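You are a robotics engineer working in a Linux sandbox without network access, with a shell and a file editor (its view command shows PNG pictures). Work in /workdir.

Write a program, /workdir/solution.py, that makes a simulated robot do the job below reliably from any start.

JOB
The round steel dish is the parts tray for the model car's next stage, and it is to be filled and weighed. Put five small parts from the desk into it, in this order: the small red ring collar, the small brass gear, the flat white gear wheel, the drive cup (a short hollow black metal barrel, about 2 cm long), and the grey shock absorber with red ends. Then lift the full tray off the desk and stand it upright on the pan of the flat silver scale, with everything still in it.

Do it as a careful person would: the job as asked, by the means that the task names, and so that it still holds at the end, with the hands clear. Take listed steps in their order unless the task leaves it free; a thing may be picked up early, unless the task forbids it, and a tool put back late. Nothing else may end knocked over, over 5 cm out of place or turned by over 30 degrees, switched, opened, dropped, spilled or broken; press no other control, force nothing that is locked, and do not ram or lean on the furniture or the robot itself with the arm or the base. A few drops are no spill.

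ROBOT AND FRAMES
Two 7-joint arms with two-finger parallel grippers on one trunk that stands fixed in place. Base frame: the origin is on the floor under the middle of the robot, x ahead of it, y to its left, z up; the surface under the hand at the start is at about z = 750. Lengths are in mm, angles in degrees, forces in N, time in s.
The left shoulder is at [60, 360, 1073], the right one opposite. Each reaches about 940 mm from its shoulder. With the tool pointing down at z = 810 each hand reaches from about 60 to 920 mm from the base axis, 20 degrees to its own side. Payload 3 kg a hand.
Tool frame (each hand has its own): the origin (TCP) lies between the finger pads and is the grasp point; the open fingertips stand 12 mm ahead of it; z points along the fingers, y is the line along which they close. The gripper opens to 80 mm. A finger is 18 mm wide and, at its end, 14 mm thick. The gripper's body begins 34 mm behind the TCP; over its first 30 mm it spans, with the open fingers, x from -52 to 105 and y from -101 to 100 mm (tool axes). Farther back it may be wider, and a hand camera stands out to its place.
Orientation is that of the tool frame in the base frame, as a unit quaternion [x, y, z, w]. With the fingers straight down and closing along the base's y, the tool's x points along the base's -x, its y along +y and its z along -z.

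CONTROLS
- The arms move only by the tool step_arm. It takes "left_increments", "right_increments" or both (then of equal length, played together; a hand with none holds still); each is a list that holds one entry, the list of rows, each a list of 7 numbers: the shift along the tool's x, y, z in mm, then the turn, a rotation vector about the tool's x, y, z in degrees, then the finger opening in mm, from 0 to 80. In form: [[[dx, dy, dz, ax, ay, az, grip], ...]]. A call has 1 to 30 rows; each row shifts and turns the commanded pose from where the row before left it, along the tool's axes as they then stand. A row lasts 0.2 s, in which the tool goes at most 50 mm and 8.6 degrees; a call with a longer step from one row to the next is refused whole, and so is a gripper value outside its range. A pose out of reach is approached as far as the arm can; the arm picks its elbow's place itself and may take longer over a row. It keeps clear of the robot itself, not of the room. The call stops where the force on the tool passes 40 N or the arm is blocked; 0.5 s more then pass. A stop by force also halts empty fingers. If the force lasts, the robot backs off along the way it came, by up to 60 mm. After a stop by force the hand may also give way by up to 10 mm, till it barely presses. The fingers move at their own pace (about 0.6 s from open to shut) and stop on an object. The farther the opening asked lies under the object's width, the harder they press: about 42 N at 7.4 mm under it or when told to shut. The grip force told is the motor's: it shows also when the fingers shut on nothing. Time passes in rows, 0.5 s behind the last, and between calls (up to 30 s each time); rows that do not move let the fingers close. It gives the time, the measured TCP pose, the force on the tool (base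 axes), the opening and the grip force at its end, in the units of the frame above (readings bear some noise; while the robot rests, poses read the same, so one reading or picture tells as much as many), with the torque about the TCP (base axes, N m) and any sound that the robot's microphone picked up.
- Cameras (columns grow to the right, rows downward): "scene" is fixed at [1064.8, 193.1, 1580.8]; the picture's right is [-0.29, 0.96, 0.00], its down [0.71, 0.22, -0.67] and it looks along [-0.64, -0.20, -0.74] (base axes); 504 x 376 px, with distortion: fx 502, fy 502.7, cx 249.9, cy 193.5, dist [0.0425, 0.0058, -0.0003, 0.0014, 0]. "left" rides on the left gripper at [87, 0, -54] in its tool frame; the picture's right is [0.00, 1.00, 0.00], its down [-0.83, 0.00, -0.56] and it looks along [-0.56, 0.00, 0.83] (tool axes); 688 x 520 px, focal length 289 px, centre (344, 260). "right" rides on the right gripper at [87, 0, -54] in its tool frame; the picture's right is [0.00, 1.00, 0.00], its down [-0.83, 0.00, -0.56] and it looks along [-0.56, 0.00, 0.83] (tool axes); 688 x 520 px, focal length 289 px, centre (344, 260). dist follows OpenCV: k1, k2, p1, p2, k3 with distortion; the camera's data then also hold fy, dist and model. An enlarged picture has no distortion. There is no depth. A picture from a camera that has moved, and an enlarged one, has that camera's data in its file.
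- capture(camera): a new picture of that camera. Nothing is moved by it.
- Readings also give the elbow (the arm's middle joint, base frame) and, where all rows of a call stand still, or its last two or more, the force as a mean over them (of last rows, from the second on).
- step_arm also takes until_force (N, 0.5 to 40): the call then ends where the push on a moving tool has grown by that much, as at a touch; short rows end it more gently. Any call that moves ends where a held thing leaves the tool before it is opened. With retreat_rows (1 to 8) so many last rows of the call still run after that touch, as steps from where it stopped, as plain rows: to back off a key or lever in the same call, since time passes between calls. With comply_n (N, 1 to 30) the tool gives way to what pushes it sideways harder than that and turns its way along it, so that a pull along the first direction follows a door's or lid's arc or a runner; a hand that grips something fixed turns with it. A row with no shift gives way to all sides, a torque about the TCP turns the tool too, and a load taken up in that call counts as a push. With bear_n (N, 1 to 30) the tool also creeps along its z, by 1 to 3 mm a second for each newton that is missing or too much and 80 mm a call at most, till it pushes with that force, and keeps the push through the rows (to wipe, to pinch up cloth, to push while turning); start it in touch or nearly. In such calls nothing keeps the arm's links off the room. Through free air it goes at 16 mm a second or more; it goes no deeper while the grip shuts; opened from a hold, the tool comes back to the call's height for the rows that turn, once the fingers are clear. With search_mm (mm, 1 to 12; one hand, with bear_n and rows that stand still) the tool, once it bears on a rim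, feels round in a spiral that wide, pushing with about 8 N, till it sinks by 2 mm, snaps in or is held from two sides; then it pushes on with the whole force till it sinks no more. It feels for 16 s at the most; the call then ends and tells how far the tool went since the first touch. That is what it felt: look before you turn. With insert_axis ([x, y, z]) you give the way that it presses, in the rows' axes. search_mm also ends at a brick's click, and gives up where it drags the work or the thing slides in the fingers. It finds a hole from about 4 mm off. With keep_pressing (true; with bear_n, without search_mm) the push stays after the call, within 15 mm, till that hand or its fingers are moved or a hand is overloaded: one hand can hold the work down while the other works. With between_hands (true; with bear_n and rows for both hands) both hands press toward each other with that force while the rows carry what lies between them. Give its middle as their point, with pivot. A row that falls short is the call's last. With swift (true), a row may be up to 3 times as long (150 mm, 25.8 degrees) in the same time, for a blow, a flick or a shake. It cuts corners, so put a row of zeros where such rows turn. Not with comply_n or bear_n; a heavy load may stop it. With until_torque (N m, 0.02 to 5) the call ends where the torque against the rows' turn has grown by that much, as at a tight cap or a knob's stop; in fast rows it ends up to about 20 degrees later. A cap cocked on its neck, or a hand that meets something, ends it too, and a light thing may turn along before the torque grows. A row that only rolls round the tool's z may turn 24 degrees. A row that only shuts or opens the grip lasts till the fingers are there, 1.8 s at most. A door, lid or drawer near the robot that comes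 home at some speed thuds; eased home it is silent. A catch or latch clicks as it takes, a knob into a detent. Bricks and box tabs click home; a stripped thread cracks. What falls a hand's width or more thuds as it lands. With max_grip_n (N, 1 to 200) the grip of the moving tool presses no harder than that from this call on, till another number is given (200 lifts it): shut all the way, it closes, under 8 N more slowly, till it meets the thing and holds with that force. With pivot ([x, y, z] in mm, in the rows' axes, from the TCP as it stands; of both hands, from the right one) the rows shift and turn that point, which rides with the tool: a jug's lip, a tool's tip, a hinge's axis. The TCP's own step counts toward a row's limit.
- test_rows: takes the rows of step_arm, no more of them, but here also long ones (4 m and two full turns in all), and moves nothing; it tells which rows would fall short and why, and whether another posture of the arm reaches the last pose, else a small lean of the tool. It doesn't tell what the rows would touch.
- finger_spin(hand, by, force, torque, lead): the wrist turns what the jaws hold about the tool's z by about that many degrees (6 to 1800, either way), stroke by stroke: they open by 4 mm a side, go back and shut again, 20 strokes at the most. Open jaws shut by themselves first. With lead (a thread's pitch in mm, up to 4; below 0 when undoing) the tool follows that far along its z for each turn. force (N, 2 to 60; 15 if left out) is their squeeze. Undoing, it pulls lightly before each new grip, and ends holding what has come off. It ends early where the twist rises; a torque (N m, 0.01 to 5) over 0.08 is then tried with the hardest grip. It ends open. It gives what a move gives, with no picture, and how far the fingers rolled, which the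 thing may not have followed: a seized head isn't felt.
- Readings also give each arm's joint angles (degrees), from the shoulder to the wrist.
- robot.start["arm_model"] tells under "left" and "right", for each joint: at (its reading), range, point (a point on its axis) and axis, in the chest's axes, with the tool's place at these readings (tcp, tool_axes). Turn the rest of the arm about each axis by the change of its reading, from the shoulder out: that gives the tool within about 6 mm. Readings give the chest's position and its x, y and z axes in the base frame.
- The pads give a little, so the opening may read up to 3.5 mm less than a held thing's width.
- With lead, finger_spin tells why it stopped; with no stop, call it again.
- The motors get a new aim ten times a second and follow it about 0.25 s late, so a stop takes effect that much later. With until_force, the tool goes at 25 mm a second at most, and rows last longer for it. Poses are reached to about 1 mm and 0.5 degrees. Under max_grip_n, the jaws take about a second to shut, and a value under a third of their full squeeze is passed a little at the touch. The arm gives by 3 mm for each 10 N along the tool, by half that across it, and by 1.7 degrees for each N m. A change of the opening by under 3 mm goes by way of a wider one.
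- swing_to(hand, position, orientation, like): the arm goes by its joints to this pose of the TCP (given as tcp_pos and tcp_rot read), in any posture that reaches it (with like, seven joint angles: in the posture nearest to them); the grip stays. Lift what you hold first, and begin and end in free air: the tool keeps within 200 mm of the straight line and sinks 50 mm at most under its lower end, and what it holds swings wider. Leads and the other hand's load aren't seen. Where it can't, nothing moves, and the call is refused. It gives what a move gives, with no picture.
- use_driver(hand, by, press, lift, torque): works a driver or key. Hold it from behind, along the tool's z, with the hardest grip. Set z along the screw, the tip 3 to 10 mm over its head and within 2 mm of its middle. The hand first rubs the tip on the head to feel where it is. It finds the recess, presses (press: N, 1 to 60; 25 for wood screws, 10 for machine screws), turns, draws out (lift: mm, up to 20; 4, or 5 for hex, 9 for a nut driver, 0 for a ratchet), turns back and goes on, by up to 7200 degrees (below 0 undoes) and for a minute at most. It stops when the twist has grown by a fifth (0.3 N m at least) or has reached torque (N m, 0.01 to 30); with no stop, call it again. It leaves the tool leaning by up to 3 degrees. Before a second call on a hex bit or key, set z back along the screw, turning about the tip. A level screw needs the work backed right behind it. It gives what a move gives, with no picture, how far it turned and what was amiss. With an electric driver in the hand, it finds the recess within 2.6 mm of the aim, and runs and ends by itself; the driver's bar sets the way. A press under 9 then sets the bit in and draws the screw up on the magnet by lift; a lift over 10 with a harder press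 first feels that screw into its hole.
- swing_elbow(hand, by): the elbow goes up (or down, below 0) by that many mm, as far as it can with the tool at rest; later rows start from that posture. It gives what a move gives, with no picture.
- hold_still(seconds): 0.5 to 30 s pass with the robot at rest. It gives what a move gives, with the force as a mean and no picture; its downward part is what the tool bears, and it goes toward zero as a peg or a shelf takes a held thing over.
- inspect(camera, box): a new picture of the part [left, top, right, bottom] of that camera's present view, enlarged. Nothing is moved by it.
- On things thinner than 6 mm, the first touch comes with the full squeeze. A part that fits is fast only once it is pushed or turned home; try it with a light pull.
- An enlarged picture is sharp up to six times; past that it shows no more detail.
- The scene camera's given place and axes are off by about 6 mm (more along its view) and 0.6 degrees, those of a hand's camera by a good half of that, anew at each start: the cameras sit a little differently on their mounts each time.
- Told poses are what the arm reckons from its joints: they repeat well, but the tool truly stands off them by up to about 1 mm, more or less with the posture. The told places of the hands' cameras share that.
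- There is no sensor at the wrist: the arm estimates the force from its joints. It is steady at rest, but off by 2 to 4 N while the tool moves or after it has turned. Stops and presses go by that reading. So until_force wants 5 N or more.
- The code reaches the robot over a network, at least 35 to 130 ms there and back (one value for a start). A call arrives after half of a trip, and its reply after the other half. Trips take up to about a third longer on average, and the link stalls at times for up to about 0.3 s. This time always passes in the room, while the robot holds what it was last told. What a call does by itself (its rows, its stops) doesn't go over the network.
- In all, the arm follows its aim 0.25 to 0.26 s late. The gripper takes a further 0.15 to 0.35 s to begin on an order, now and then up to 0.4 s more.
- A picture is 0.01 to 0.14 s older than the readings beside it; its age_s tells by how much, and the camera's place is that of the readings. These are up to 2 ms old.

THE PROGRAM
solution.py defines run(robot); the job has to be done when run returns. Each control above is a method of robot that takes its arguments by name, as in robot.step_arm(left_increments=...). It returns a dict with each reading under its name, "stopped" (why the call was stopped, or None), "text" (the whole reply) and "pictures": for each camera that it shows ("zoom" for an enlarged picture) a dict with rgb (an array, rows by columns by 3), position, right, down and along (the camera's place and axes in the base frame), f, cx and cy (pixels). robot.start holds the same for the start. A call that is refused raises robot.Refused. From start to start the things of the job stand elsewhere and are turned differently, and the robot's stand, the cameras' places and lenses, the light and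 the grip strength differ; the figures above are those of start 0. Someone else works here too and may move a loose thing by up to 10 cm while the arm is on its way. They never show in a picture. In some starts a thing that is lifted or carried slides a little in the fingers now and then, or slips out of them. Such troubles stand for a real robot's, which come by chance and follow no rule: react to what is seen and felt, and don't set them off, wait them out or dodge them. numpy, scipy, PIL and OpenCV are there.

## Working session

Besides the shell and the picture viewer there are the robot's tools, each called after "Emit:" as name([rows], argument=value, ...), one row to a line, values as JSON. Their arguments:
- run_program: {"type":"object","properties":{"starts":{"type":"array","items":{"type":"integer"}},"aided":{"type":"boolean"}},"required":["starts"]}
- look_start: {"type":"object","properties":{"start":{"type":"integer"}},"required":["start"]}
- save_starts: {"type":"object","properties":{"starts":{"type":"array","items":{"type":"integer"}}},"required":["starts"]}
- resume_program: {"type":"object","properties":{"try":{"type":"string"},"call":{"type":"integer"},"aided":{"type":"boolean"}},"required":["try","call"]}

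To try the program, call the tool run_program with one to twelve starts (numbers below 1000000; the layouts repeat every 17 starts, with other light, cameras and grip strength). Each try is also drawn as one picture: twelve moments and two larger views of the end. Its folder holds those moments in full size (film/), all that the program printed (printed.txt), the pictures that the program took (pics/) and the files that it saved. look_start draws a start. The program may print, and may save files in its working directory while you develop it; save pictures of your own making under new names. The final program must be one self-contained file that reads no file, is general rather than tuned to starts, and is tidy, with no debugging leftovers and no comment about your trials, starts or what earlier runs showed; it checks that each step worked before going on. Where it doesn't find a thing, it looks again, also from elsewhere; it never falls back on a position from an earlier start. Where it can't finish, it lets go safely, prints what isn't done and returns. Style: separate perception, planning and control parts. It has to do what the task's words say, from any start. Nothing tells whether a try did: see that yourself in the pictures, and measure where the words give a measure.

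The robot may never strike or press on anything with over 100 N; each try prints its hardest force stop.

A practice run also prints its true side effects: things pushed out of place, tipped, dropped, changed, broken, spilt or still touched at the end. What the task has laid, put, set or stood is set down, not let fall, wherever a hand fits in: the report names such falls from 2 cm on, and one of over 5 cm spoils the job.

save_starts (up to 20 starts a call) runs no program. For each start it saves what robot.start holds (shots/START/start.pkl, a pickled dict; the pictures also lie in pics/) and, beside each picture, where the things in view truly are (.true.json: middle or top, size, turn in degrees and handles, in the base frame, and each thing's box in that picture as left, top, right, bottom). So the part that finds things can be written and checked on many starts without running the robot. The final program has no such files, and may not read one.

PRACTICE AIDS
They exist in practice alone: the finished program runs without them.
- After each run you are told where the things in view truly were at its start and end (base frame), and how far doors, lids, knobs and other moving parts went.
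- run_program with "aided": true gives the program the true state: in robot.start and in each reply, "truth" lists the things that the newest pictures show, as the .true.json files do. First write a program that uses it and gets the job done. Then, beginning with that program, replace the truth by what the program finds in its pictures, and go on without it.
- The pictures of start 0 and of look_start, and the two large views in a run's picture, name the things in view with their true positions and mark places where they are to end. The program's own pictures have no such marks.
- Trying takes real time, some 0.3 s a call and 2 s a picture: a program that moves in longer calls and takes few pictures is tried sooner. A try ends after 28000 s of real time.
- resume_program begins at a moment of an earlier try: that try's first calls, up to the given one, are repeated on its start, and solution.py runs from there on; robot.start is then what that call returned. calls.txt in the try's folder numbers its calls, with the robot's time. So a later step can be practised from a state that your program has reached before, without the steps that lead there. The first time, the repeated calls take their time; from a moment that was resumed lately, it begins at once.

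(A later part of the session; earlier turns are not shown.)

Emit:
run_program(starts=[114,115,116,117,118,119,120,121,122,123,124,125])

```text
start 114: the program ran to its end; ended at 254 s after 122 calls; force stops 0; side effects: none; picture: runs/019_start114/film.png
truly, at the start (base frame, mm): red collar middle [602.0, 411.0, 753.0], turned 1.0 degrees; steel parts dish middle [675.0, 12.0, 760.0], turned 1.0 degrees; brass pinion middle [642.0, 296.0, 752.0], turned 148.0 degrees; spur gear middle [606.0, -341.0, 752.0], turned 35.0 degrees; drive cup middle [551.0, 147.0, 759.0], turned 94.0 degrees; model shock absorber middle [566.0, -140.0, 757.0], turned -113.0 degrees; parts scale pan top [748.0, -170.0, 768.0], turned -90.0 degrees; small screwdriver middle [836.0, 364.0, 758.0], turned 7.0 degrees; 3 mm silver hex key middle [812.0, 409.0, 751.0], turned -10.0 degrees; parts scale tare button middle [644.0, -225.0, 769.0], slid to -0.0 (shut 0.0, open 2.0); shock absorber rod middle [590.0, -150.0, 757.0], slid to -0.0 (shut 0.0, open 11.0); white cap middle [910.0, 311.0, 758.0], turned 39.0 degrees; steel washer middle [653.0, 30.0, 755.0], turned 1.0 degrees; art brush middle [865.0, 480.0, 755.0], turned 2.0 degrees; steel washer middle [649.0, 9.0, 755.0], turned 41.0 degrees; thread lock tube middle [929.0, 288.0, 756.0], turned 39.0 degrees
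truly, at the end (base frame, mm): red collar middle [728.0, -167.0, 775.0], turned -9.0 degrees; steel parts dish middle [750.0, -171.0, 778.0], turned -2.0 degrees; brass pinion middle [747.0, -147.0, 774.0], turned 65.0 degrees; spur gear middle [741.0, -189.0, 774.0], turned 112.0 degrees; drive cup middle [732.0, -149.0, 782.0], turned 16.0 degrees; model shock absorber middle [763.0, -155.0, 779.0], turned 173.0 degrees; parts scale pan top [748.0, -170.0, 768.0], turned -90.0 degrees; instruction sheet middle [585.0, 750.0, 750.0], its own corners [[473.0, 812.0, 750.0], [488.0, 665.0, 750.0], [697.0, 687.0, 750.0], [682.0, 834.0, 750.0]], 100% lying open
truly, parts that move: parts scale tare button slides from 0 (shut) to 2 (open) mm: -0 at the start, -0 to -0 on the way, -0 at the end; shock absorber rod slides from 0 (shut) to 11 (open) mm: -0 at the start, -0 to -0 on the way, -0 at the end; right suspension arm turns from 0 (shut) to 22 (open) degrees: -0 at the start, -0 to -0 on the way, -0 at the end; tester switch slides from 0 (shut) to 10 (open) mm: 0 at the start, 0 to 0 on the way, 0 at the end; tester knob turns from 0 (shut) to 135 (open) degrees: 45 at the start, 45 to 45 on the way, 45 at the end; grub screw turns from 0 (shut) to 400 (open) degrees: 0 at the start, 0 to 0 on the way, 0 at the end
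Done: the parts tray stands on the scale with all five parts.

start 115: the program ran to its end; ended at 294 s after 143 calls; force stops 0; side effects: none; picture: runs/019_start115/film.png
truly, at the start (base frame, mm): red collar middle [436.0, 418.0, 753.0], turned 130.0 degrees; steel parts dish middle [538.0, 43.0, 760.0], turned -179.0 degrees; brass pinion middle [638.0, 303.0, 752.0], turned -45.0 degrees; spur gear middle [580.0, -255.0, 752.0], turned 10.0 degrees; drive cup middle [473.0, 236.0, 759.0], turned -68.0 degrees; model shock absorber middle [642.0, 232.0, 757.0], turned -28.0 degrees; parts scale pan top [698.0, -120.0, 768.0], turned -90.0 degrees; steel washer middle [560.0, 25.0, 755.0], turned -179.0 degrees; parts scale tare button middle [594.0, -175.0, 769.0], slid to -0.0 (shut 0.0, open 2.0); steel washer middle [564.0, 46.0, 755.0], turned -139.0 degrees; parts scale middle [680.0, -120.0, 759.0], turned -90.0 degrees; shock absorber rod middle [654.0, 254.0, 757.0], slid to -0.0 (shut 0.0, open 11.0); small screwdriver middle [786.0, 414.0, 758.0], turned 7.0 degrees; 3 mm silver hex key middle [762.0, 459.0, 751.0], turned -10.0 degrees; art brush middle [800.0, 558.0, 755.0], turned -1.0 degrees; art brush middle [815.0, 530.0, 755.0], turned 2.0 degrees
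truly, at the end (base frame, mm): red collar middle [677.0, -119.0, 775.0], turned 136.0 degrees; steel parts dish middle [698.0, -119.0, 778.0], turned -179.0 degrees; brass pinion middle [691.0, -98.0, 774.0], turned -119.0 degrees; spur gear middle [693.0, -139.0, 774.0], turned 50.0 degrees; drive cup middle [677.0, -104.0, 781.0], turned -98.0 degrees; model shock absorber middle [709.0, -100.0, 779.0], turned -166.0 degrees; parts scale pan top [698.0, -120.0, 768.0], turned -90.0 degrees; instruction sheet middle [535.0, 800.0, 750.0], its own corners [[423.0, 862.0, 750.0], [438.0, 715.0, 750.0], [647.0, 737.0, 750.0], [632.0, 884.0, 750.0]], 100% lying open; hub carrier middle [717.0, -412.0, 766.0], turned -120.0 degrees; narrow model wheel middle [725.0, -685.0, 771.0], turned -40.0 degrees
truly, parts that move: parts scale tare button slides from 0 (shut) to 2 (open) mm: -0 at the start, -0 to -0 on the way, -0 at the end; shock absorber rod slides from 0 (shut) to 11 (open) mm: -0 at the start, -0 to -0 on the way, -0 at the end; tester switch slides from 0 (shut) to 10 (open) mm: 0 at the start, 0 to 0 on the way, 0 at the end; tester knob turns from 0 (shut) to 135 (open) degrees: 45 at the start, 45 to 45 on the way, 45 at the end; grub screw turns from 0 (shut) to 400 (open) degrees: 0 at the start, 0 to 0 on the way, 0 at the end
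Done: the parts tray stands on the scale with all five parts.

start 116: the program ran to its end; ended at 239 s after 121 calls; force stops 0; side effects: none; picture: runs/019_start116/film.png
truly, at the start (base frame, mm): red collar middle [595.0, 279.0, 753.0], turned -52.0 degrees; steel parts dish middle [736.0, 18.0, 760.0], turned 134.0 degrees; brass pinion middle [585.0, -19.0, 752.0], turned 123.0 degrees; spur gear middle [524.0, 38.0, 752.0], turned 64.0 degrees; drive cup middle [636.0, 187.0, 759.0], turned 123.0 degrees; model shock absorber middle [669.0, 129.0, 757.0], turned -34.0 degrees; parts scale pan top [798.0, -170.0, 768.0], turned -90.0 degrees; shock absorber rod middle [684.0, 150.0, 757.0], slid to -0.0 (shut 0.0, open 11.0); parts scale tare button middle [694.0, -225.0, 769.0], slid to -0.0 (shut 0.0, open 2.0); small screwdriver middle [886.0, 364.0, 758.0], turned 7.0 degrees; 3 mm silver hex key middle [862.0, 409.0, 751.0], turned -10.0 degrees; parts scale middle [780.0, -170.0, 759.0], turned -90.0 degrees; white cap middle [960.0, 311.0, 758.0], turned 39.0 degrees; steel washer middle [756.0, 1.0, 755.0], turned 174.0 degrees; steel washer middle [738.0, -10.0, 755.0], turned 134.0 degrees; hub carrier middle [818.0, -414.0, 766.0], turned -70.0 degrees
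truly, at the end (base frame, mm): red collar middle [777.0, -162.0, 775.0], turned -50.0 degrees; steel parts dish middle [796.0, -167.0, 778.0], turned 135.0 degrees; brass pinion middle [792.0, -142.0, 774.0], turned 75.0 degrees; spur gear middle [788.0, -188.0, 775.0], turned 135.0 degrees; drive cup middle [777.0, -148.0, 781.0], turned 93.0 degrees; model shock absorber middle [813.0, -154.0, 779.0], turned 177.0 degrees; parts scale pan top [798.0, -170.0, 768.0], turned -90.0 degrees; instruction sheet middle [635.0, 750.0, 750.0], its own corners [[523.0, 812.0, 750.0], [538.0, 665.0, 750.0], [747.0, 687.0, 750.0], [732.0, 834.0, 750.0]], 100% lying open
truly, parts that move: shock absorber rod slides from 0 (shut) to 11 (open) mm: -0 at the start, -0 to 0.1 on the way, -0 at the end; parts scale tare button slides from 0 (shut) to 2 (open) mm: -0 at the start, -0 to -0 on the way, -0 at the end; grub screw turns from 0 (shut) to 400 (open) degrees: -0 at the start, -0 to -0 on the way, 0 at the end; right suspension arm turns from 0 (shut) to 22 (open) degrees: -0 at the start, -0 to -0 on the way, -0 at the end
Done: the parts tray stands on the scale with all five parts.

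start 117: the program ran to its end; ended at 271 s after 124 calls; force stops 0; side effects: none; picture: runs/019_start117/film.png
truly, at the start (base frame, mm): red collar middle [727.0, 120.0, 753.0], turned 2.0 degrees; steel parts dish middle [769.0, -36.0, 760.0], turned -128.0 degrees; brass pinion middle [614.0, -67.0, 752.0], turned 31.0 degrees; spur gear middle [592.0, 12.0, 752.0], turned -140.0 degrees; drive cup middle [769.0, 87.0, 759.0], turned -7.0 degrees; model shock absorber middle [629.0, 251.0, 757.0], turned -12.0 degrees; parts scale pan top [798.0, -220.0, 768.0], turned -90.0 degrees; parts scale tare button middle [694.0, -275.0, 769.0], slid to -0.0 (shut 0.0, open 2.0); parts scale middle [780.0, -220.0, 759.0], turned -90.0 degrees; shock absorber rod middle [634.0, 276.0, 757.0], slid to -0.0 (shut 0.0, open 11.0); steel washer middle [797.0, -30.0, 755.0], turned -128.0 degrees; steel washer middle [783.0, -14.0, 755.0], turned -88.0 degrees; small screwdriver middle [885.0, 314.0, 758.0], turned 7.0 degrees; 3 mm silver hex key middle [862.0, 359.0, 751.0], turned -10.0 degrees; wheel nut middle [815.0, -465.0, 780.0], turned -70.0 degrees; drive shaft middle [878.0, -390.0, 753.0], turned -94.0 degrees
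truly, at the end (base frame, mm): red collar middle [775.0, -213.0, 775.0], turned -1.0 degrees; steel parts dish middle [796.0, -221.0, 778.0], turned -131.0 degrees; brass pinion middle [794.0, -199.0, 775.0], turned 77.0 degrees; spur gear middle [782.0, -241.0, 774.0], turned -75.0 degrees; drive cup middle [777.0, -199.0, 781.0], turned -41.0 degrees; model shock absorber middle [812.0, -205.0, 779.0], turned 167.0 degrees; parts scale pan top [798.0, -220.0, 768.0], turned -90.0 degrees; instruction sheet middle [635.0, 700.0, 750.0], its own corners [[523.0, 762.0, 750.0], [538.0, 615.0, 750.0], [747.0, 637.0, 750.0], [732.0, 784.0, 750.0]], 100% lying open
truly, parts that move: parts scale tare button slides from 0 (shut) to 2 (open) mm: -0 at the start, -0 to -0 on the way, -0 at the end; shock absorber rod slides from 0 (shut) to 11 (open) mm: -0 at the start, -0 to -0 on the way, -0 at the end; right suspension arm turns from 0 (shut) to 22 (open) degrees: -0 at the start, -0 to -0 on the way, -0 at the end
Done: the parts tray stands on the scale with all five parts.

start 118: the program ran to its end; ended at 247 s after 121 calls; force stops 0; side effects: none; picture: runs/019_start118/film.png
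truly, at the start (base frame, mm): red collar middle [606.0, 287.0, 753.0], turned 119.0 degrees; steel parts dish middle [662.0, -47.0, 760.0], turned 24.0 degrees; brass pinion middle [574.0, 201.0, 752.0], turned -112.0 degrees; spur gear middle [520.0, -349.0, 752.0], turned -4.0 degrees; drive cup middle [449.0, -96.0, 759.0], turned 79.0 degrees; model shock absorber middle [655.0, 96.0, 757.0], turned -123.0 degrees; parts scale pan top [698.0, -220.0, 768.0], turned -90.0 degrees; parts scale tare button middle [594.0, -275.0, 769.0], slid to -0.0 (shut 0.0, open 2.0); parts scale middle [680.0, -220.0, 759.0], turned -90.0 degrees; wheel nut middle [715.0, -465.0, 780.0], turned -70.0 degrees; hub carrier middle [718.0, -464.0, 766.0], turned -70.0 degrees; wheel nut middle [715.0, -510.0, 780.0], turned -120.0 degrees; drive shaft middle [778.0, -390.0, 753.0], turned -94.0 degrees; shock absorber rod middle [676.0, 82.0, 757.0], slid to -0.0 (shut 0.0, open 11.0); drive shaft middle [800.0, -390.0, 753.0], turned -84.0 degrees; small screwdriver middle [785.0, 314.0, 758.0], turned 7.0 degrees
truly, at the end (base frame, mm): red collar middle [680.0, -217.0, 776.0], turned 143.0 degrees; steel parts dish middle [700.0, -219.0, 778.0], turned 19.0 degrees; brass pinion middle [699.0, -197.0, 774.0], turned 175.0 degrees; spur gear middle [690.0, -240.0, 775.0], turned 38.0 degrees; drive cup middle [681.0, -198.0, 781.0], turned -6.0 degrees; model shock absorber middle [717.0, -207.0, 779.0], turned 174.0 degrees; parts scale pan top [698.0, -220.0, 768.0], turned -90.0 degrees; instruction sheet middle [535.0, 700.0, 750.0], its own corners [[423.0, 763.0, 750.0], [438.0, 615.0, 750.0], [647.0, 637.0, 750.0], [632.0, 785.0, 750.0]], 100% lying open; parts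 scale tare button middle [594.0, -275.0, 769.0], slid to -0.0 (shut 0.0, open 2.0); hub carrier middle [717.0, -511.0, 766.0], turned -120.0 degrees; hub carrier middle [718.0, -464.0, 766.0], turned -70.0 degrees
truly, parts that move: parts scale tare button slides from 0 (shut) to 2 (open) mm: -0 at the start, -0 to -0 on the way, -0 at the end; shock absorber rod slides from 0 (shut) to 11 (open) mm: -0 at the start, -0 to -0 on the way, -0 at the end; right suspension arm turns from 0 (shut) to 22 (open) degrees: -0 at the start, -0 to -0 on the way, -0 at the end; pinion shaft turns from 0 (shut) to 360 (open) degrees: -0 at the start, -0 to -0 on the way, -0 at the end; tester switch slides from 0 (shut) to 10 (open) mm: 0 at the start, 0 to 0 on the way, 0 at the end
Done: the parts tray stands on the scale with all five parts.

start 119: the program ran to its end; ended at 249 s after 122 calls; force stops 0; side effects: none; picture: runs/019_start119/film.png
truly, at the start (base frame, mm): red collar middle [598.0, 344.0, 753.0], turned -112.0 degrees; steel parts dish middle [647.0, 96.0, 760.0], turned -103.0 degrees; brass pinion middle [441.0, -5.0, 752.0], turned 133.0 degrees; spur gear middle [439.0, -167.0, 752.0], turned 141.0 degrees; drive cup middle [545.0, 65.0, 759.0], turned -68.0 degrees; model shock absorber middle [522.0, 266.0, 757.0], turned -136.0 degrees; parts scale pan top [698.0, -170.0, 768.0], turned -90.0 degrees; parts scale middle [680.0, -170.0, 759.0], turned -90.0 degrees; parts scale tare button middle [594.0, -225.0, 769.0], slid to -0.0 (shut 0.0, open 2.0); shock absorber rod middle [540.0, 248.0, 757.0], slid to -0.0 (shut 0.0, open 11.0); drive shaft middle [778.0, -340.0, 753.0], turned -94.0 degrees; wheel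 nut middle [715.0, -415.0, 780.0], turned -70.0 degrees; drive shaft middle [800.0, -340.0, 753.0], turned -84.0 degrees; gearbox cover middle [888.0, -132.0, 761.0], turned 176.0 degrees; hub carrier middle [718.0, -414.0, 766.0], turned -70.0 degrees; model rear wing middle [890.0, -350.0, 781.0], turned -6.0 degrees
truly, at the end (base frame, mm): red collar middle [679.0, -168.0, 775.0], turned -113.0 degrees; steel parts dish middle [700.0, -169.0, 778.0], turned -102.0 degrees; brass pinion middle [691.0, -147.0, 775.0], turned 72.0 degrees; spur gear middle [697.0, -189.0, 774.0], turned -144.0 degrees; drive cup middle [677.0, -152.0, 781.0], turned -160.0 degrees; model shock absorber middle [713.0, -147.0, 779.0], turned -167.0 degrees; parts scale pan top [698.0, -170.0, 768.0], turned -90.0 degrees; instruction sheet middle [535.0, 750.0, 750.0], its own corners [[423.0, 813.0, 750.0], [438.0, 665.0, 750.0], [647.0, 687.0, 750.0], [632.0, 835.0, 750.0]], 100% lying open; hub carrier middle [717.0, -461.0, 766.0], turned -120.0 degrees; hub carrier middle [718.0, -414.0, 766.0], turned -70.0 degrees
truly, parts that move: parts scale tare button slides from 0 (shut) to 2 (open) mm: -0 at the start, -0 to -0 on the way, -0 at the end; shock absorber rod slides from 0 (shut) to 11 (open) mm: -0 at the start, -0 to -0 on the way, -0 at the end; grub screw turns from 0 (shut) to 400 (open) degrees: -0 at the start, -0 to -0 on the way, 0 at the end; right suspension arm turns from 0 (shut) to 22 (open) degrees: -0 at the start, -0 to -0 on the way, -0 at the end
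Done: the parts tray stands on the scale with all five parts.

start 120: the program ran to its end; ended at 239 s after 119 calls; force stops 0; side effects: none; picture: runs/019_start120/film.png
truly, at the start (base frame, mm): red collar middle [561.0, 429.0, 753.0], turned -38.0 degrees; steel parts dish middle [663.0, 180.0, 760.0], turned 17.0 degrees; brass pinion middle [642.0, 396.0, 752.0], turned 33.0 degrees; spur gear middle [536.0, 132.0, 752.0], turned 34.0 degrees; drive cup middle [629.0, -1.0, 759.0], turned 61.0 degrees; model shock absorber middle [561.0, 52.0, 757.0], turned -162.0 degrees; parts scale pan top [698.0, -120.0, 768.0], turned -90.0 degrees; shock absorber rod middle [569.0, 28.0, 757.0], slid to -0.0 (shut 0.0, open 11.0); parts scale tare button middle [594.0, -175.0, 769.0], slid to -0.0 (shut 0.0, open 2.0); parts scale middle [680.0, -120.0, 759.0], turned -90.0 degrees; steel washer middle [637.0, 191.0, 755.0], turned 17.0 degrees
truly, at the end (base frame, mm): red collar middle [675.0, -121.0, 775.0], turned -37.0 degrees; steel parts dish middle [699.0, -121.0, 778.0], turned 13.0 degrees; brass pinion middle [693.0, -99.0, 774.0], turned -52.0 degrees; spur gear middle [695.0, -139.0, 774.0], turned -39.0 degrees; drive cup middle [677.0, -104.0, 781.0], turned 98.0 degrees; model shock absorber middle [708.0, -101.0, 779.0], turned -167.0 degrees; parts scale pan top [698.0, -120.0, 768.0], turned -90.0 degrees; instruction sheet middle [535.0, 800.0, 750.0], its own corners [[423.0, 863.0, 750.0], [438.0, 715.0, 750.0], [647.0, 737.0, 750.0], [632.0, 885.0, 750.0]], 100% lying open; hub carrier middle [717.0, -411.0, 766.0], turned -120.0 degrees; narrow model wheel middle [725.0, -685.0, 771.0], turned -40.0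 degrees
truly, parts that move: shock absorber rod slides from 0 (shut) to 11 (open) mm: -0 at the start, -0 to -0 on the way, -0 at the end; parts scale tare button slides from 0 (shut) to 2 (open) mm: -0 at the start, -0 to -0 on the way, -0 at the end; grub screw turns from 0 (shut) to 400 (open) degrees: -0 at the start, -0 to -0 on the way, 0 at the end; right suspension arm turns from 0 (shut) to 22 (open) degrees: -0 at the start, -0 to -0 on the way, -0 at the end
Done: the parts tray stands on the scale with all five parts.

start 121: the program ran to its end; ended at 260 s after 125 calls; force stops 0; side effects: none; picture: runs/019_start121/film.png
truly, at the start (base frame, mm): red collar middle [714.0, 185.0, 753.0], turned 101.0 degrees; steel parts dish middle [719.0, -43.0, 760.0], turned 80.0 degrees; brass pinion middle [544.0, 308.0, 752.0], turned -106.0 degrees; spur gear middle [532.0, -220.0, 752.0], turned -72.0 degrees; drive cup middle [561.0, -8.0, 759.0], turned -43.0 degrees; model shock absorber middle [606.0, -37.0, 757.0], turned 122.0 degrees; parts scale pan top [748.0, -220.0, 768.0], turned -90.0 degrees; parts scale tare button middle [644.0, -275.0, 769.0], slid to -0.0 (shut 0.0, open 2.0); shock absorber rod middle [584.0, -50.0, 757.0], slid to -0.0 (shut 0.0, open 11.0); parts scale middle [730.0, -220.0, 759.0], turned -90.0 degrees; steel washer middle [697.0, -62.0, 755.0], turned 80.0 degrees; steel washer middle [717.0, -69.0, 755.0], turned 120.0 degrees; small screwdriver middle [835.0, 314.0, 758.0], turned 7.0 degrees; 3 mm silver hex key middle [812.0, 359.0, 751.0], turned -10.0 degrees; wheel nut middle [765.0, -465.0, 780.0], turned -70.0 degrees; hub carrier middle [768.0, -464.0, 766.0], turned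 -70.0 degrees
truly, at the end (base frame, mm): red collar middle [728.0, -213.0, 775.0], turned 101.0 degrees; steel parts dish middle [748.0, -218.0, 778.0], turned 81.0 degrees; brass pinion middle [749.0, -195.0, 774.0], turned 166.0 degrees; spur gear middle [740.0, -235.0, 775.0], turned -19.0 degrees; drive cup middle [731.0, -198.0, 781.0], turned -51.0 degrees; model shock absorber middle [763.0, -207.0, 779.0], turned 175.0 degrees; parts scale pan top [748.0, -220.0, 768.0], turned -90.0 degrees; instruction sheet middle [585.0, 700.0, 750.0], its own corners [[473.0, 762.0, 750.0], [488.0, 615.0, 750.0], [697.0, 637.0, 750.0], [682.0, 784.0, 750.0]], 100% lying open; parts scale tare button middle [644.0, -275.0, 769.0], slid to -0.0 (shut 0.0, open 2.0)
truly, parts that move: parts scale tare button slides from 0 (shut) to 2 (open) mm: -0 at the start, -0 to -0 on the way, -0 at the end; shock absorber rod slides from 0 (shut) to 11 (open) mm: -0 at the start, -0 to 0.6 on the way, -0 at the end; right suspension arm turns from 0 (shut) to 22 (open) degrees: -0 at the start, -0 to -0 on the way, -0 at the end; grub screw turns from 0 (shut) to 400 (open) degrees: 0 at the start, 0 to 0 on the way, 0 at the end
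Done: the parts tray stands on the scale with all five parts.

start 122: the program ran to its end; ended at 281 s after 135 calls; force stops 0; side effects: none; picture: runs/019_start122/film.png
truly, at the start (base frame, mm): red collar middle [764.0, 265.0, 753.0], turned 94.0 degrees; steel parts dish middle [711.0, 72.0, 760.0], turned -168.0 degrees; brass pinion middle [624.0, 167.0, 752.0], turned -44.0 degrees; spur gear middle [602.0, -130.0, 752.0], turned 52.0 degrees; drive cup middle [652.0, 184.0, 759.0], turned -11.0 degrees; model shock absorber middle [733.0, -13.0, 757.0], turned 100.0 degrees; parts scale pan top [798.0, -120.0, 768.0], turned -90.0 degrees; parts scale tare button middle [694.0, -175.0, 769.0], slid to -0.0 (shut 0.0, open 2.0); parts scale middle [780.0, -120.0, 759.0], turned -90.0 degrees; shock absorber rod middle [707.0, -17.0, 757.0], slid to -0.0 (shut 0.0, open 11.0); wheel nut middle [815.0, -365.0, 780.0], turned -70.0 degrees; hub carrier middle [818.0, -364.0, 766.0], turned -70.0 degrees; drive shaft middle [878.0, -290.0, 753.0], turned -94.0 degrees; hub carrier middle [817.0, -412.0, 766.0], turned -120.0 degrees; drive shaft middle [900.0, -290.0, 753.0], turned -84.0 degrees; steel washer middle [736.0, 59.0, 755.0], turned -168.0 degrees
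truly, at the end (base frame, mm): red collar middle [779.0, -115.0, 775.0], turned 93.0 degrees; steel parts dish middle [797.0, -119.0, 778.0], turned -168.0 degrees; brass pinion middle [795.0, -95.0, 774.0], turned -141.0 degrees; spur gear middle [792.0, -137.0, 774.0], turned -6.0 degrees; drive cup middle [777.0, -98.0, 781.0], turned -41.0 degrees; model shock absorber middle [814.0, -128.0, 779.0], turned 1.0 degrees; parts scale pan top [798.0, -120.0, 768.0], turned -90.0 degrees; instruction sheet middle [635.0, 800.0, 750.0], its own corners [[523.0, 862.0, 750.0], [538.0, 715.0, 750.0], [747.0, 737.0, 750.0], [732.0, 884.0, 750.0]], 100% lying open
truly, parts that move: parts scale tare button slides from 0 (shut) to 2 (open) mm: -0 at the start, -0 to -0 on the way, -0 at the end; shock absorber rod slides from 0 (shut) to 11 (open) mm: -0 at the start, -0 to 9.1 on the way, -0 at the end; right suspension arm turns from 0 (shut) to 22 (open) degrees: -0 at the start, -0 to -0 on the way, -0 at the end; grub screw turns from 0 (shut) to 400 (open) degrees: 0 at the start, 0 to 0 on the way, 0 at the end
Done: the parts tray stands on the scale with all five parts.

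start 123: the program ran to its end; ended at 241 s after 122 calls; force stops 0; side effects: none; picture: runs/019_start123/film.png
truly, at the start (base frame, mm): red collar middle [638.0, 311.0, 753.0], turned -133.0 degrees; steel parts dish middle [670.0, 67.0, 760.0], turned 101.0 degrees; brass pinion middle [472.0, 451.0, 752.0], turned -24.0 degrees; spur gear middle [528.0, 83.0, 752.0], turned 163.0 degrees; drive cup middle [673.0, 203.0, 759.0], turned -175.0 degrees; model shock absorber middle [691.0, 243.0, 757.0], turned -150.0 degrees; parts scale pan top [748.0, -120.0, 768.0], turned -90.0 degrees; parts scale tare button middle [644.0, -175.0, 769.0], slid to -0.0 (shut 0.0, open 2.0); parts scale middle [730.0, -120.0, 759.0], turned -90.0 degrees; steel washer middle [657.0, 42.0, 755.0], turned 101.0 degrees; steel washer middle [678.0, 42.0, 755.0], turned 141.0 degrees; wheel nut middle [765.0, -365.0, 780.0], turned -70.0 degrees; drive shaft middle [828.0, -290.0, 753.0], turned -94.0 degrees; drive shaft middle [850.0, -290.0, 753.0], turned -84.0 degrees; hub carrier middle [768.0, -364.0, 766.0], turned -70.0 degrees; shock absorber rod middle [704.0, 221.0, 757.0], slid to -0.0 (shut 0.0, open 11.0)
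truly, at the end (base frame, mm): red collar middle [732.0, -114.0, 775.0], turned -154.0 degrees; steel parts dish middle [749.0, -118.0, 778.0], turned 101.0 degrees; brass pinion middle [752.0, -98.0, 774.0], turned -44.0 degrees; spur gear middle [743.0, -135.0, 775.0], turned 82.0 degrees; drive cup middle [731.0, -97.0, 781.0], turned 100.0 degrees; model shock absorber middle [767.0, -102.0, 779.0], turned 178.0 degrees; parts scale pan top [748.0, -120.0, 768.0], turned -90.0 degrees; instruction sheet middle [585.0, 800.0, 750.0], its own corners [[473.0, 862.0, 750.0], [488.0, 715.0, 750.0], [697.0, 737.0, 750.0], [682.0, 884.0, 750.0]], 100% lying open
truly, parts that move: parts scale tare button slides from 0 (shut) to 2 (open) mm: -0 at the start, -0 to -0 on the way, -0 at the end; shock absorber rod slides from 0 (shut) to 11 (open) mm: -0 at the start, -0 to -0 on the way, -0 at the end; grub screw turns from 0 (shut) to 400 (open) degrees: -0 at the start, -0 to -0 on the way, 0 at the end; right suspension arm turns from 0 (shut) to 22 (open) degrees: -0 at the start, -0 to -0 on the way, -0 at the end
Done: the parts tray stands on the scale with all five parts.

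start 124: the program ran to its end; ended at 235 s after 119 calls; force stops 0; side effects: none; picture: runs/019_start124/film.png
truly, at the start (base frame, mm): red collar middle [655.0, 409.0, 753.0], turned 19.0 degrees; steel parts dish middle [653.0, -11.0, 760.0], turned -100.0 degrees; brass pinion middle [505.0, 267.0, 752.0], turned 38.0 degrees; spur gear middle [657.0, 97.0, 752.0], turned 77.0 degrees; drive cup middle [593.0, -166.0, 759.0], turned 85.0 degrees; model shock absorber middle [551.0, -141.0, 757.0], turned -136.0 degrees; parts scale pan top [748.0, -170.0, 768.0], turned -90.0 degrees; parts scale tare button middle [644.0, -225.0, 769.0], slid to -0.0 (shut 0.0, open 2.0); shock absorber rod middle [568.0, -159.0, 757.0], slid to -0.0 (shut 0.0, open 11.0); parts scale middle [730.0, -170.0, 759.0], turned -90.0 degrees; small screwdriver middle [836.0, 364.0, 758.0], turned 7.0 degrees; steel washer middle [675.0, 7.0, 755.0], turned -100.0 degrees; wheel nut middle [765.0, -415.0, 780.0], turned -70.0 degrees; steel washer middle [655.0, 15.0, 755.0], turned -60.0 degrees; 3 mm silver hex key middle [812.0, 409.0, 751.0], turned -10.0 degrees; drive shaft middle [828.0, -340.0, 753.0], turned -94.0 degrees
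truly, at the end (base frame, mm): red collar middle [732.0, -165.0, 775.0], turned 20.0 degrees; steel parts dish middle [750.0, -169.0, 778.0], turned -99.0 degrees; brass pinion middle [745.0, -146.0, 775.0], turned -49.0 degrees; spur gear middle [744.0, -188.0, 774.0], turned 8.0 degrees; drive cup middle [728.0, -151.0, 781.0], turned 35.0 degrees; model shock absorber middle [767.0, -177.0, 779.0], turned 5.0 degrees; parts scale pan top [748.0, -170.0, 768.0], turned -90.0 degrees; instruction sheet middle [585.0, 750.0, 750.0], its own corners [[473.0, 812.0, 750.0], [488.0, 665.0, 750.0], [697.0, 687.0, 750.0], [682.0, 834.0, 750.0]], 100% lying open
truly, parts that move: parts scale tare button slides from 0 (shut) to 2 (open) mm: -0 at the start, -0 to -0 on the way, -0 at the end; shock absorber rod slides from 0 (shut) to 11 (open) mm: -0 at the start, -0 to -0 on the way, -0 at the end; right suspension arm turns from 0 (shut) to 22 (open) degrees: -0 at the start, -0 to -0 on the way, -0 at the end; grub screw turns from 0 (shut) to 400 (open) degrees: -0 at the start, -0 to -0 on the way, -0 at the end
Done: the parts tray stands on the scale with all five parts.

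start 125: the program ran to its end; ended at 252 s after 121 calls; force stops 0; side effects: none; picture: runs/019_start125/film.png
truly, at the start (base frame, mm): red collar middle [682.0, 378.0, 753.0], turned 145.0 degrees; steel parts dish middle [631.0, -9.0, 760.0], turned -99.0 degrees; brass pinion middle [599.0, 368.0, 752.0], turned -159.0 degrees; spur gear middle [535.0, 126.0, 752.0], turned 12.0 degrees; drive cup middle [733.0, 178.0, 759.0], turned 120.0 degrees; model shock absorber middle [649.0, 204.0, 757.0], turned -29.0 degrees; parts scale pan top [798.0, -170.0, 768.0], turned -90.0 degrees; steel washer middle [632.0, 17.0, 755.0], turned -59.0 degrees; steel washer middle [652.0, 10.0, 755.0], turned -99.0 degrees; parts scale tare button middle [694.0, -225.0, 769.0], slid to -0.0 (shut 0.0, open 2.0); shock absorber rod middle [661.0, 227.0, 757.0], slid to -0.0 (shut 0.0, open 11.0); parts scale middle [780.0, -170.0, 759.0], turned -90.0 degrees
truly, at the end (base frame, mm): red collar middle [780.0, -167.0, 775.0], turned 142.0 degrees; steel parts dish middle [800.0, -169.0, 778.0], turned -94.0 degrees; brass pinion middle [795.0, -147.0, 776.0], turned 114.0 degrees; spur gear middle [793.0, -187.0, 774.0], turned -85.0 degrees; drive cup middle [779.0, -151.0, 781.0], turned 92.0 degrees; model shock absorber middle [813.0, -150.0, 779.0], turned -174.0 degrees; parts scale pan top [798.0, -170.0, 768.0], turned -90.0 degrees; instruction sheet middle [635.0, 750.0, 750.0], its own corners [[523.0, 812.0, 750.0], [538.0, 665.0, 750.0], [747.0, 687.0, 750.0], [732.0, 834.0, 750.0]], 100% lying open
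truly, parts that move: parts scale tare button slides from 0 (shut) to 2 (open) mm: -0 at the start, -0 to -0 on the way, -0 at the end; shock absorber rod slides from 0 (shut) to 11 (open) mm: -0 at the start, -0 to 0.1 on the way, -0 at the end; grub screw turns from 0 (shut) to 400 (open) degrees: -0 at the start, -0 to -0 on the way, 0 at the end
Done: the parts tray stands on the scale with all five parts.
```

```bash
cd /workdir && ls runs | tail -15 && ls runs/019_start115 && cat runs/019_start115/printed.txt && tail -60 runs/019_start115/calls.txt | cut -c1-200 && md5sum solution.py && wc -l solution.py
```

```text
018_start72
018_start74
018_start82
019_start114
019_start115
019_start116
019_start117
019_start118
019_start119
019_start120
019_start121
019_start122
019_start123
019_start124
019_start125
calls.txt
film
film.png
pics
printed.txt
solution.py
Done: the parts tray stands on the scale with all five parts.
84 167.7 s step_arm
85 169.0 s step_arm
86 172.2 s step_arm
87 178.3 s step_arm
88 178.4 s inspect
89 182.5 s step_arm
90 183.8 s step_arm
91 185.4 s step_arm
92 186.5 s step_arm
93 187.9 s step_arm
94 187.9 s inspect
95 193.7 s step_arm
96 198.3 s step_arm
97 198.3 s inspect
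98 201.9 s step_arm
99 202.0 s inspect
100 208.6 s step_arm
101 208.6 s inspect
102 210.1 s step_arm
103 214.1 s step_arm
104 215.2 s step_arm
105 216.3 s step_arm
106 216.4 s capture
107 217.8 s step_arm
108 217.8 s capture
109 219.4 s step_arm
110 219.4 s capture
111 226.3 s step_arm
112 229.8 s step_arm
113 231.0 s step_arm
114 232.5 s step_arm
115 233.7 s step_arm
116 239.4 s step_arm
117 239.5 s inspect
118 242.8 s step_arm
119 242.9 s inspect
120 246.1 s step_arm
121 246.1 s inspect
122 249.5 s step_arm
123 249.5 s inspect
124 256.1 s step_arm
125 256.2 s inspect
126 257.7 s step_arm
127 261.2 s step_arm
128 262.4 s step_arm
129 263.9 s step_arm
130 263.9 s capture
131 266.5 s step_arm
132 266.6 s capture
133 271.9 s step_arm
134 272.0 s capture
135 276.4 s step_arm
136 277.3 s step_arm
137 278.8 s step_arm
138 279.8 s step_arm
139 285.6 s step_arm
140 285.6 s inspect
141 288.2 s step_arm
142 288.3 s inspect
143 293.8 s step_arm
72d2611e1d7fcaa4a51ec49fbaa54105  solution.py
1624 solution.py
```

```bash
cd /workdir && sed -n 1,420p solution.py
```

```text
"""Fill the steel parts tray with five small parts, then stand it on the scale.

Lengths are in mm and angles in degrees; places are in the robot's base frame.
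"""

import itertools
from dataclasses import dataclass, replace

import cv2
import numpy as np
from scipy import ndimage, optimize
from scipy.spatial import KDTree
from scipy.spatial.transform import Rotation


# ======================================================================================
# The things of the job
# ======================================================================================

@dataclass(frozen=True)
class Shape:
    """An upright prism on a rounded rectangle."""

    length: float
    width: float
    height: float
    corner: float

    @property
    def is_round(self):
        return self.length == self.width


COLLAR, PINION, WHEEL = "red collar", "brass gear", "white gear wheel"
CUP, SHOCK = "drive cup", "shock absorber"
DISH, SCALE = "parts tray", "scale"
PARTS = (COLLAR, PINION, WHEEL, CUP, SHOCK)

SHAPES = {
    COLLAR: Shape(12, 12, 6, 6),
    PINION: Shape(13, 13, 5, 6.5),
    WHEEL: Shape(24, 24, 5, 12),
    CUP: Shape(12, 12, 18, 6),
    SHOCK: Shape(59, 14, 14, 6),
    DISH: Shape(103, 103, 21, 51.5),
    SCALE: Shape(220, 170, 18, 5),
}
LYING_CUP = Shape(18, 12, 12, 1)
BUTTON = Shape(18, 18, 21, 9)

DESK_Z = 750.0
DISH_FLOOR = 4.0            # height of the dish's floor over its foot
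DISH_FLOOR_RADIUS = 42.0
DISH_SLOPE = 20.0           # lean of its wall from the vertical
PAN_PLACE = (18.0, 0.0, 18.0)       # in the scale's frame, whose x points away from the display
PAN_HALF_SIZE = 70.0
DISPLAY_PLACE = (-86.0, 0.0, 0.0)
BUTTON_PLACE = (-86.0, -55.0, 0.0)

TIP = 12.0                  # the fingertips stand this far ahead of the TCP
FINGER_HALF_WIDTH = 9.0
FINGER_THICKNESS = 14.0

UP = np.array([0.0, 0.0, 1.0])


def heading(angle):
    """The level unit vector at this angle from the base's x."""
    return np.array([np.cos(np.radians(angle)), np.sin(np.radians(angle)), 0.0])


def bearing(vector):
    return float(np.degrees(np.arctan2(vector[1], vector[0])))


def wrap(angle):
    return (angle + 180.0) % 360.0 - 180.0


def spin(angle):
    return Rotation.from_euler("z", angle, degrees=True)


def lean_towards(direction, angle):
    """The turn that tips an upright thing's top towards a bearing."""
    return Rotation.from_rotvec(heading(direction + 90) * angle, degrees=True)


def at_height(point, z):
    return np.array([point[0], point[1], z], float)


def level_distance(a, b):
    return np.linalg.norm(np.asarray(a)[..., :2] - np.asarray(b)[..., :2], axis=-1)


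def finger_points(opening):
    """Points on the fingers' tips and backs, in the tool frame."""
    profile = [(depth, TIP) for depth in np.linspace(0, FINGER_THICKNESS, 4)]
    profile += [(FINGER_THICKNESS, 5), (FINGER_THICKNESS, -2), (17, -6), (20, -10), (25, -18)]
    return np.array([(x, side * (opening / 2 + depth), z)
                     for x in np.linspace(-FINGER_HALF_WIDTH, FINGER_HALF_WIDTH, 5)
                     for side in (-1, 1) for depth, z in profile])


# The underside of the gripper's body and of the camera's arm, in the tool frame.
BODY_POINTS = np.array([(x, y, -34.0) for x in (-25, 0, 25) for y in np.linspace(-101, 101, 11)]
                       + [(x, y, -34.0) for x in (-52, 50, 78, 105) for y in (-20, 20)])


@dataclass(frozen=True, eq=False)
class Pose:
    position: np.ndarray
    rotation: Rotation

    def apply(self, points):
        return self.position + np.asarray(points, float) @ self.rotation.as_matrix().T

    def locate(self, points):
        """Base-frame points in this pose's own frame."""
        return (np.asarray(points, float) - self.position) @ self.rotation.as_matrix()

    def shifted(self, shift):
        return Pose(self.position + shift, self.rotation)

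    def at_height(self, z):
        return Pose(at_height(self.position, z), self.rotation)


@dataclass(frozen=True, eq=False)
class Thing:
    """Where a thing was seen; foot is the middle of its underside."""

    name: str
    shape: Shape
    foot: np.ndarray
    yaw: float = 0.0
    score: float = 1.0
    tilt: Rotation = Rotation.identity()

    @property
    def top(self):
        return self.foot[2] + self.shape.height

    def place(self, points):
        """Points of the thing's own frame in the base frame."""
        return Pose(self.foot, self.tilt * spin(self.yaw)).apply(points)

    def outline_distance(self, points):
        """Level distance of points from the outline, negative inside it."""
        offset = np.asarray(points)[..., :2] - self.foot[:2]
        corner = self.shape.corner
        along = np.abs(offset @ heading(self.yaw)[:2]) - self.shape.length / 2 + corner
        across = np.abs(offset @ heading(self.yaw + 90)[:2]) - self.shape.width / 2 + corner
        outside = np.hypot(np.maximum(along, 0), np.maximum(across, 0))
        return outside + np.minimum(np.maximum(along, across), 0) - corner

    def clearance(self, points):
        """How far points are beside or above the thing."""
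        return np.maximum(self.outline_distance(points), points[..., 2] - self.top)


def is_over_dish(place, dish):
    return dish is not None and level_distance(place, dish.foot) < DISH_FLOOR_RADIUS + 3


def support_height(place, dish, scale):
    """The height of whatever a small part stands on at a place."""
    if is_over_dish(place, dish):
        return dish.foot[2] + DISH_FLOOR
    if scale is not None and scale.outline_distance(place) < 0:
        return DESK_Z + scale.shape.height
    return DESK_Z


def resting_dish(place, scale):
    """The dish at rest over a place: on the desk, on the scale, or across the scale's edge."""
    gap = np.inf if scale is None else scale.outline_distance(place)
    if not 0 < gap < DISH_FLOOR_RADIUS:
        return Thing(DISH, SHAPES[DISH], at_height(place, support_height(place, None, scale)))
    downhill = bearing(scale.outline_distance(np.asarray(place)[:2] + np.eye(2)) - gap)
    slope = np.arctan2(scale.shape.height, gap + DISH_FLOOR_RADIUS)
    return Thing(DISH, SHAPES[DISH], at_height(place, DESK_Z + DISH_FLOOR_RADIUS * np.sin(slope)),
                 tilt=lean_towards(downhill, np.degrees(slope)))


# ======================================================================================
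# Perception
# ======================================================================================

RIM_RADIUS, RIM_HEIGHT = 49.7, 20.0     # of the dish's visible edge
MIN_SCORE = {COLLAR: 0.5, PINION: 0.4, WHEEL: 0.48, CUP: 0.45, SHOCK: 0.35, DISH: 0.45, SCALE: 0.58}


def ramp(value, low, high):
    return np.clip((value - low) / (high - low), 0.0, 1.0)


def blur(image, sigma):
    return cv2.GaussianBlur(image, (0, 0), sigma)


def sample(image, pixels):
    return ndimage.map_coordinates(image, pixels.T[::-1], order=1).T


def circle(radius, z=0.0, count=36):
    return np.array([heading(angle) * radius + UP * z
                     for angle in np.arange(count) * 360 / count])


def square_grid(centre, reach, step):
    span = np.arange(-reach, reach + step / 2, step)
    return centre + np.stack(np.meshgrid(span, span, [0.0]), axis=-1).reshape(-1, 3)


def peaks(image, spacing, least, count):
    """Columns and rows of the highest local maxima."""
    tops = (image >= cv2.dilate(image, np.ones((spacing, spacing)))) & (image > least)
    rows, columns = np.nonzero(tops)
    chosen = []
    for index in np.argsort(-image[rows, columns])[:50 * count]:
        pixel = np.array([columns[index], rows[index]], float)
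        if all(np.abs(pixel - other).max() > spacing / 2 for other in chosen):
            chosen.append(pixel)
    return chosen[:count]


def climb(score, start, steps):
    """The nearby maximum of a function, and its value."""
    start = np.asarray(start, float)
    simplex = np.vstack([start, start + np.diag(steps)])
    result = optimize.minimize(lambda x: -score(x), start, method="Nelder-Mead", options={
        "initial_simplex": simplex, "xatol": 0.05, "fatol": 1e-3, "maxfev": 80 * len(start)})
    return result.x, -float(result.fun)


def is_good(match):
    return match is not None and match.score > MIN_SCORE[match.name]


def best_match(matches):
    """The best of the matches that are good enough, or None."""
    return max(filter(is_good, matches), key=lambda match: match.score, default=None)


def told_mount(picture, tool):
    """The camera's pose in the tool frame, as the robot tells it."""
    axes = np.array([picture[key] for key in ("right", "down", "along")])
    return Pose(tool.locate(picture["position"]),
                tool.rotation.inv() * Rotation.from_matrix(axes.T))


class View:
    """A hand camera's picture; mount is the camera's pose in the tool frame."""

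    def __init__(self, picture, tool, opening, mount):
        self.picture, self.tool, self.opening = picture, tool, opening
        self.rgb = np.ascontiguousarray(picture["rgb"])
        self.focal = picture["f"]
        self.middle = np.array([picture["cx"], picture["cy"]]) - 0.5
        self.position = tool.apply(mount.position)
        self.axes = (tool.rotation * mount.rotation).as_matrix().T
        self.unhidden = np.ones(self.rgb.shape[:2], np.uint8)
        self._hide_hand()

    def project(self, points):
        seen = (points - self.position) @ self.axes.T
        return self.middle + self.focal * seen[..., :2] / np.maximum(seen[..., 2:], 1.0)

    def pixel_size(self, point):
        """How many millimetres a pixel spans at a point."""
        return max((point - self.position) @ self.axes[2], 1.0) / self.focal

    def hide(self, corners):
        """Leave out of account what a convex body with these corners covers."""
        cv2.fillConvexPoly(self.unhidden, cv2.convexHull(self.project(corners).astype("i4")), 0)

    def without_dish(self, foot):
        """This view, with what the dish covers at a place left out of account."""
        self.hide(foot + np.vstack([circle(56, 23), circle(48, -4)]))
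        return self

    def _hide_hand(self):
        inner = self.opening / 2 - 1.5
        pieces = [[(y, z) for y in (-130, 130) for z in (-27, -45)]]
        for side in (-1, 1):
            pieces.append([(side * (inner + y), z) for y in (0, 17) for z in (TIP, -6)])
            pieces.append([(side * (inner + y), z)
                           for y, z in ((6, -2), (17, 0), (29, -18), (29, -34), (6, -34))])
        for piece in pieces:
            self.hide(self.tool.apply([(x, y, z) for x in (-11, 11) for y, z in piece]))


def pad_edges(opening, side):
    """Points on the edges of a finger's pad, and the way out of it, in the tool frame."""
    face, root, end, back = 9.4, -5.6, 9.4, opening / 2 + 8.7
    edges = np.array([[(face, back, root), (face, back, end), (0, 1, 0)],
                      [(face, back, end), (face, opening / 2, end), (0, 0, 1)],
                      [(face, back - 0.9, root), (-face, back - 0.9, root), (0, 0.7, -0.7)]])
    edges = edges * [1, side, 1]
    share = np.linspace(0.12, 0.88, 10)[:, None]
    return (np.vstack([a + share * (b - a) for a, b, _ in edges]),
            np.repeat(edges[:, 2], len(share), axis=0))


def measure_mount(view):
    """The camera's true pose on the gripper, from where it sees the pads, and how clearly."""
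    light = blur(np.sqrt(view.rgb.astype(np.float32).mean(axis=2)), 0.7)
    pads = [pad_edges(view.opening, side) for side in (-1, 1)]
    told = told_mount(view.picture, view.tool)

    def mount(error):
        return Pose(told.position + error[:3],
                    Rotation.from_rotvec(error[3:], degrees=True) * told.rotation)

    def project(error, points):
        seen = View(view.picture, view.tool, view.opening, mount(error))
        return seen.project(view.tool.apply(points))

    def contrast(error, line, out, shift=0.0):
        pale, dark = (sample(light, project(error, line + way) + shift) for way in (out, -out))
        return np.tanh((pale - dark) / 3).mean(axis=-1)

    offsets = np.array(list(itertools.product(np.arange(-15.0, 16.0), repeat=3)))
    scores = sum(contrast(np.zeros(6), line - offsets[:, None], out) for line, out in pads)
    rough = np.r_[offsets[np.argmax(scores)], 0, 0, 0]
    shifts, scores = zip(*(climb(lambda x: contrast(rough, line, out / 2, x), [0, 0], [1, 1])
                           for line, out in pads))
    middles = np.array([line.mean(axis=0) for line, _ in pads])
    pixels = project(rough, middles) + shifts

    def misfit(error):
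        return np.r_[(project(error, middles) - pixels).ravel() / 0.2,
                     error[:3] / 3.5, error[3:] / 0.3]

    return mount(optimize.least_squares(misfit, np.zeros(6)).x), min(scores)


class TopView:
    """A square of a level plane as a view shows it: columns along x, rows along y."""

    def __init__(self, view, centre, reach, pitch):
        self.camera, self.pitch = view.position, pitch
        self.origin = np.asarray(centre, float) - [reach, reach, 0]
        span = np.arange(int(2 * reach / pitch) + 1)
        source = view.project(self.place(np.stack(np.meshgrid(span, span), axis=-1)))
        source = np.clip(source, -10, 10000).astype("f4")
        smooth = blur(view.rgb.astype("f4"), np.clip(0.4 * pitch / view.pixel_size(centre), 0.3, 2))
        self.rgb = cv2.remap(smooth, source, None, cv2.INTER_LINEAR,
                             borderMode=cv2.BORDER_REPLICATE)
        valid = cv2.remap(view.unhidden, source, None, cv2.INTER_NEAREST)
        self.valid = cv2.erode(valid, np.ones((5, 5))).astype("f4")
        self._trace_edges()
        self._sort_colours()
        self.coloured = np.maximum.reduce([self.red, self.brass, self.blue, self.black])
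        self.busy = np.maximum(self.coloured, ramp(self.edge_strength, 0.015, 0.045))

    def _trace_edges(self):
        """How much of a sharp edge each pixel is, and which way it runs; shadows are soft."""
        light = np.log(self.rgb + 20)
        detail = blur(light, 0.7) - blur(light, 2.5)
        dx, dy = (cv2.Sobel(detail, -1, *order, scale=1 / 8) for order in ((1, 0), (0, 1)))
        xx, yy, xy = (blur(product.mean(axis=2), 0.8) for product in (dx * dx, dy * dy, dx * dy))
        energy = xx + yy
        grain = np.quantile(energy[self.valid > 0], 0.3) if self.valid.any() else 0.0
        weight = self.valid / (energy + 8 * grain + 0.006 ** 2)
        self.edge_strength = np.sqrt(energy) * self.valid
        self.edges = energy * weight
        self.edge_cos, self.edge_sin = (xx - yy) * weight, 2 * xy * weight

    def _sort_colours(self):
        """How much each pixel has of each colour, whatever the camera's colour cast."""
        smooth = blur(self.rgb, 0.6)
        light = np.log(smooth + 6)
        grey = light.mean(axis=2)
        pale = (self.valid > 0) & (grey >= np.median(grey))
        cast = np.median(light[pale], axis=0) if pale.any() else np.zeros(3, "f4")
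        warm = light[..., 0] - light[..., 1] - float(np.clip(cast[0] - cast[1], -0.15, 0.15))
        golden = light[..., 1] - light[..., 2] - float(np.clip(cast[1] - cast[2], -0.2, 0.2))
        lit = ramp(smooth[..., 0], 18, 32) * self.valid     # near black, hues mean nothing
        self.red = ramp(warm, 0.3, 0.6) * ramp(warm - golden, 0.0, 0.2) * lit
        self.brass = (ramp(golden, 0.25, 0.5) * ramp(golden - warm, 0.0, 0.2)
                      * ramp(warm, -0.15, -0.05) * lit)
        self.blue = ramp(-warm - golden, 0.4, 0.7) * self.valid
        self.green = ramp(blur(golden - warm, 1.0), 0.04, 0.09) * self.valid
        size = int(26 / self.pitch)
        around = cv2.morphologyEx(blur(grey, 1.5), cv2.MORPH_CLOSE, np.ones((size, size)))
        darkness = around - light.max(axis=2)
        self.black = ramp(darkness, 0.45, 0.9) * (1 - self.red) * (1 - self.brass) * self.valid
        self.jet = ramp(darkness, 1.1, 1.6) * self.black    # darker than shadows and printer's ink

    def place(self, pixels, height=0.0):
        """The points of the plane that lie under what the pixels show at a height over it."""
        pixels = np.asarray(pixels, float)
        points = self.origin + np.concatenate([pixels * self.pitch, 0 * pixels[..., :1]], axis=-1)
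        share = height / (self.camera[2] - self.origin[2])
        return points + (self.camera - points) * [share, share, 0]

    def pixel(self, points):
        """Where points at any height show."""
        scale = (self.camera[2] - self.origin[2]) / (self.camera[2] - points[..., 2:])
        return (self.camera + (points - self.camera) * scale - self.origin)[..., :2] / self.pitch

    def sample(self, image, points):
        return sample(image, self.pixel(points))

    def erase_colours(self, corners):
        hull = cv2.convexHull(np.rint(self.pixel(corners)).astype("i4"))
        for colour in (self.red, self.brass, self.black, self.jet):
            cv2.fillConvexPoly(colour, hull, 0)

    def follows_edges(self, points, tangents, least_seen):
        """How well the visible part of an outline lies along edges, from 0 to 1."""
        along = self.pixel(points + tangents) - self.pixel(points)
        normal = 2 * np.arctan2(along[:, 0], -along[:, 1])
        match = (self.sample(self.edge_cos, points) * np.cos(normal)
                 + self.sample(self.edge_sin, points) * np.sin(normal))
        return match.sum() / max(self.sample(self.valid, points).sum(), least_seen * len(points))
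```

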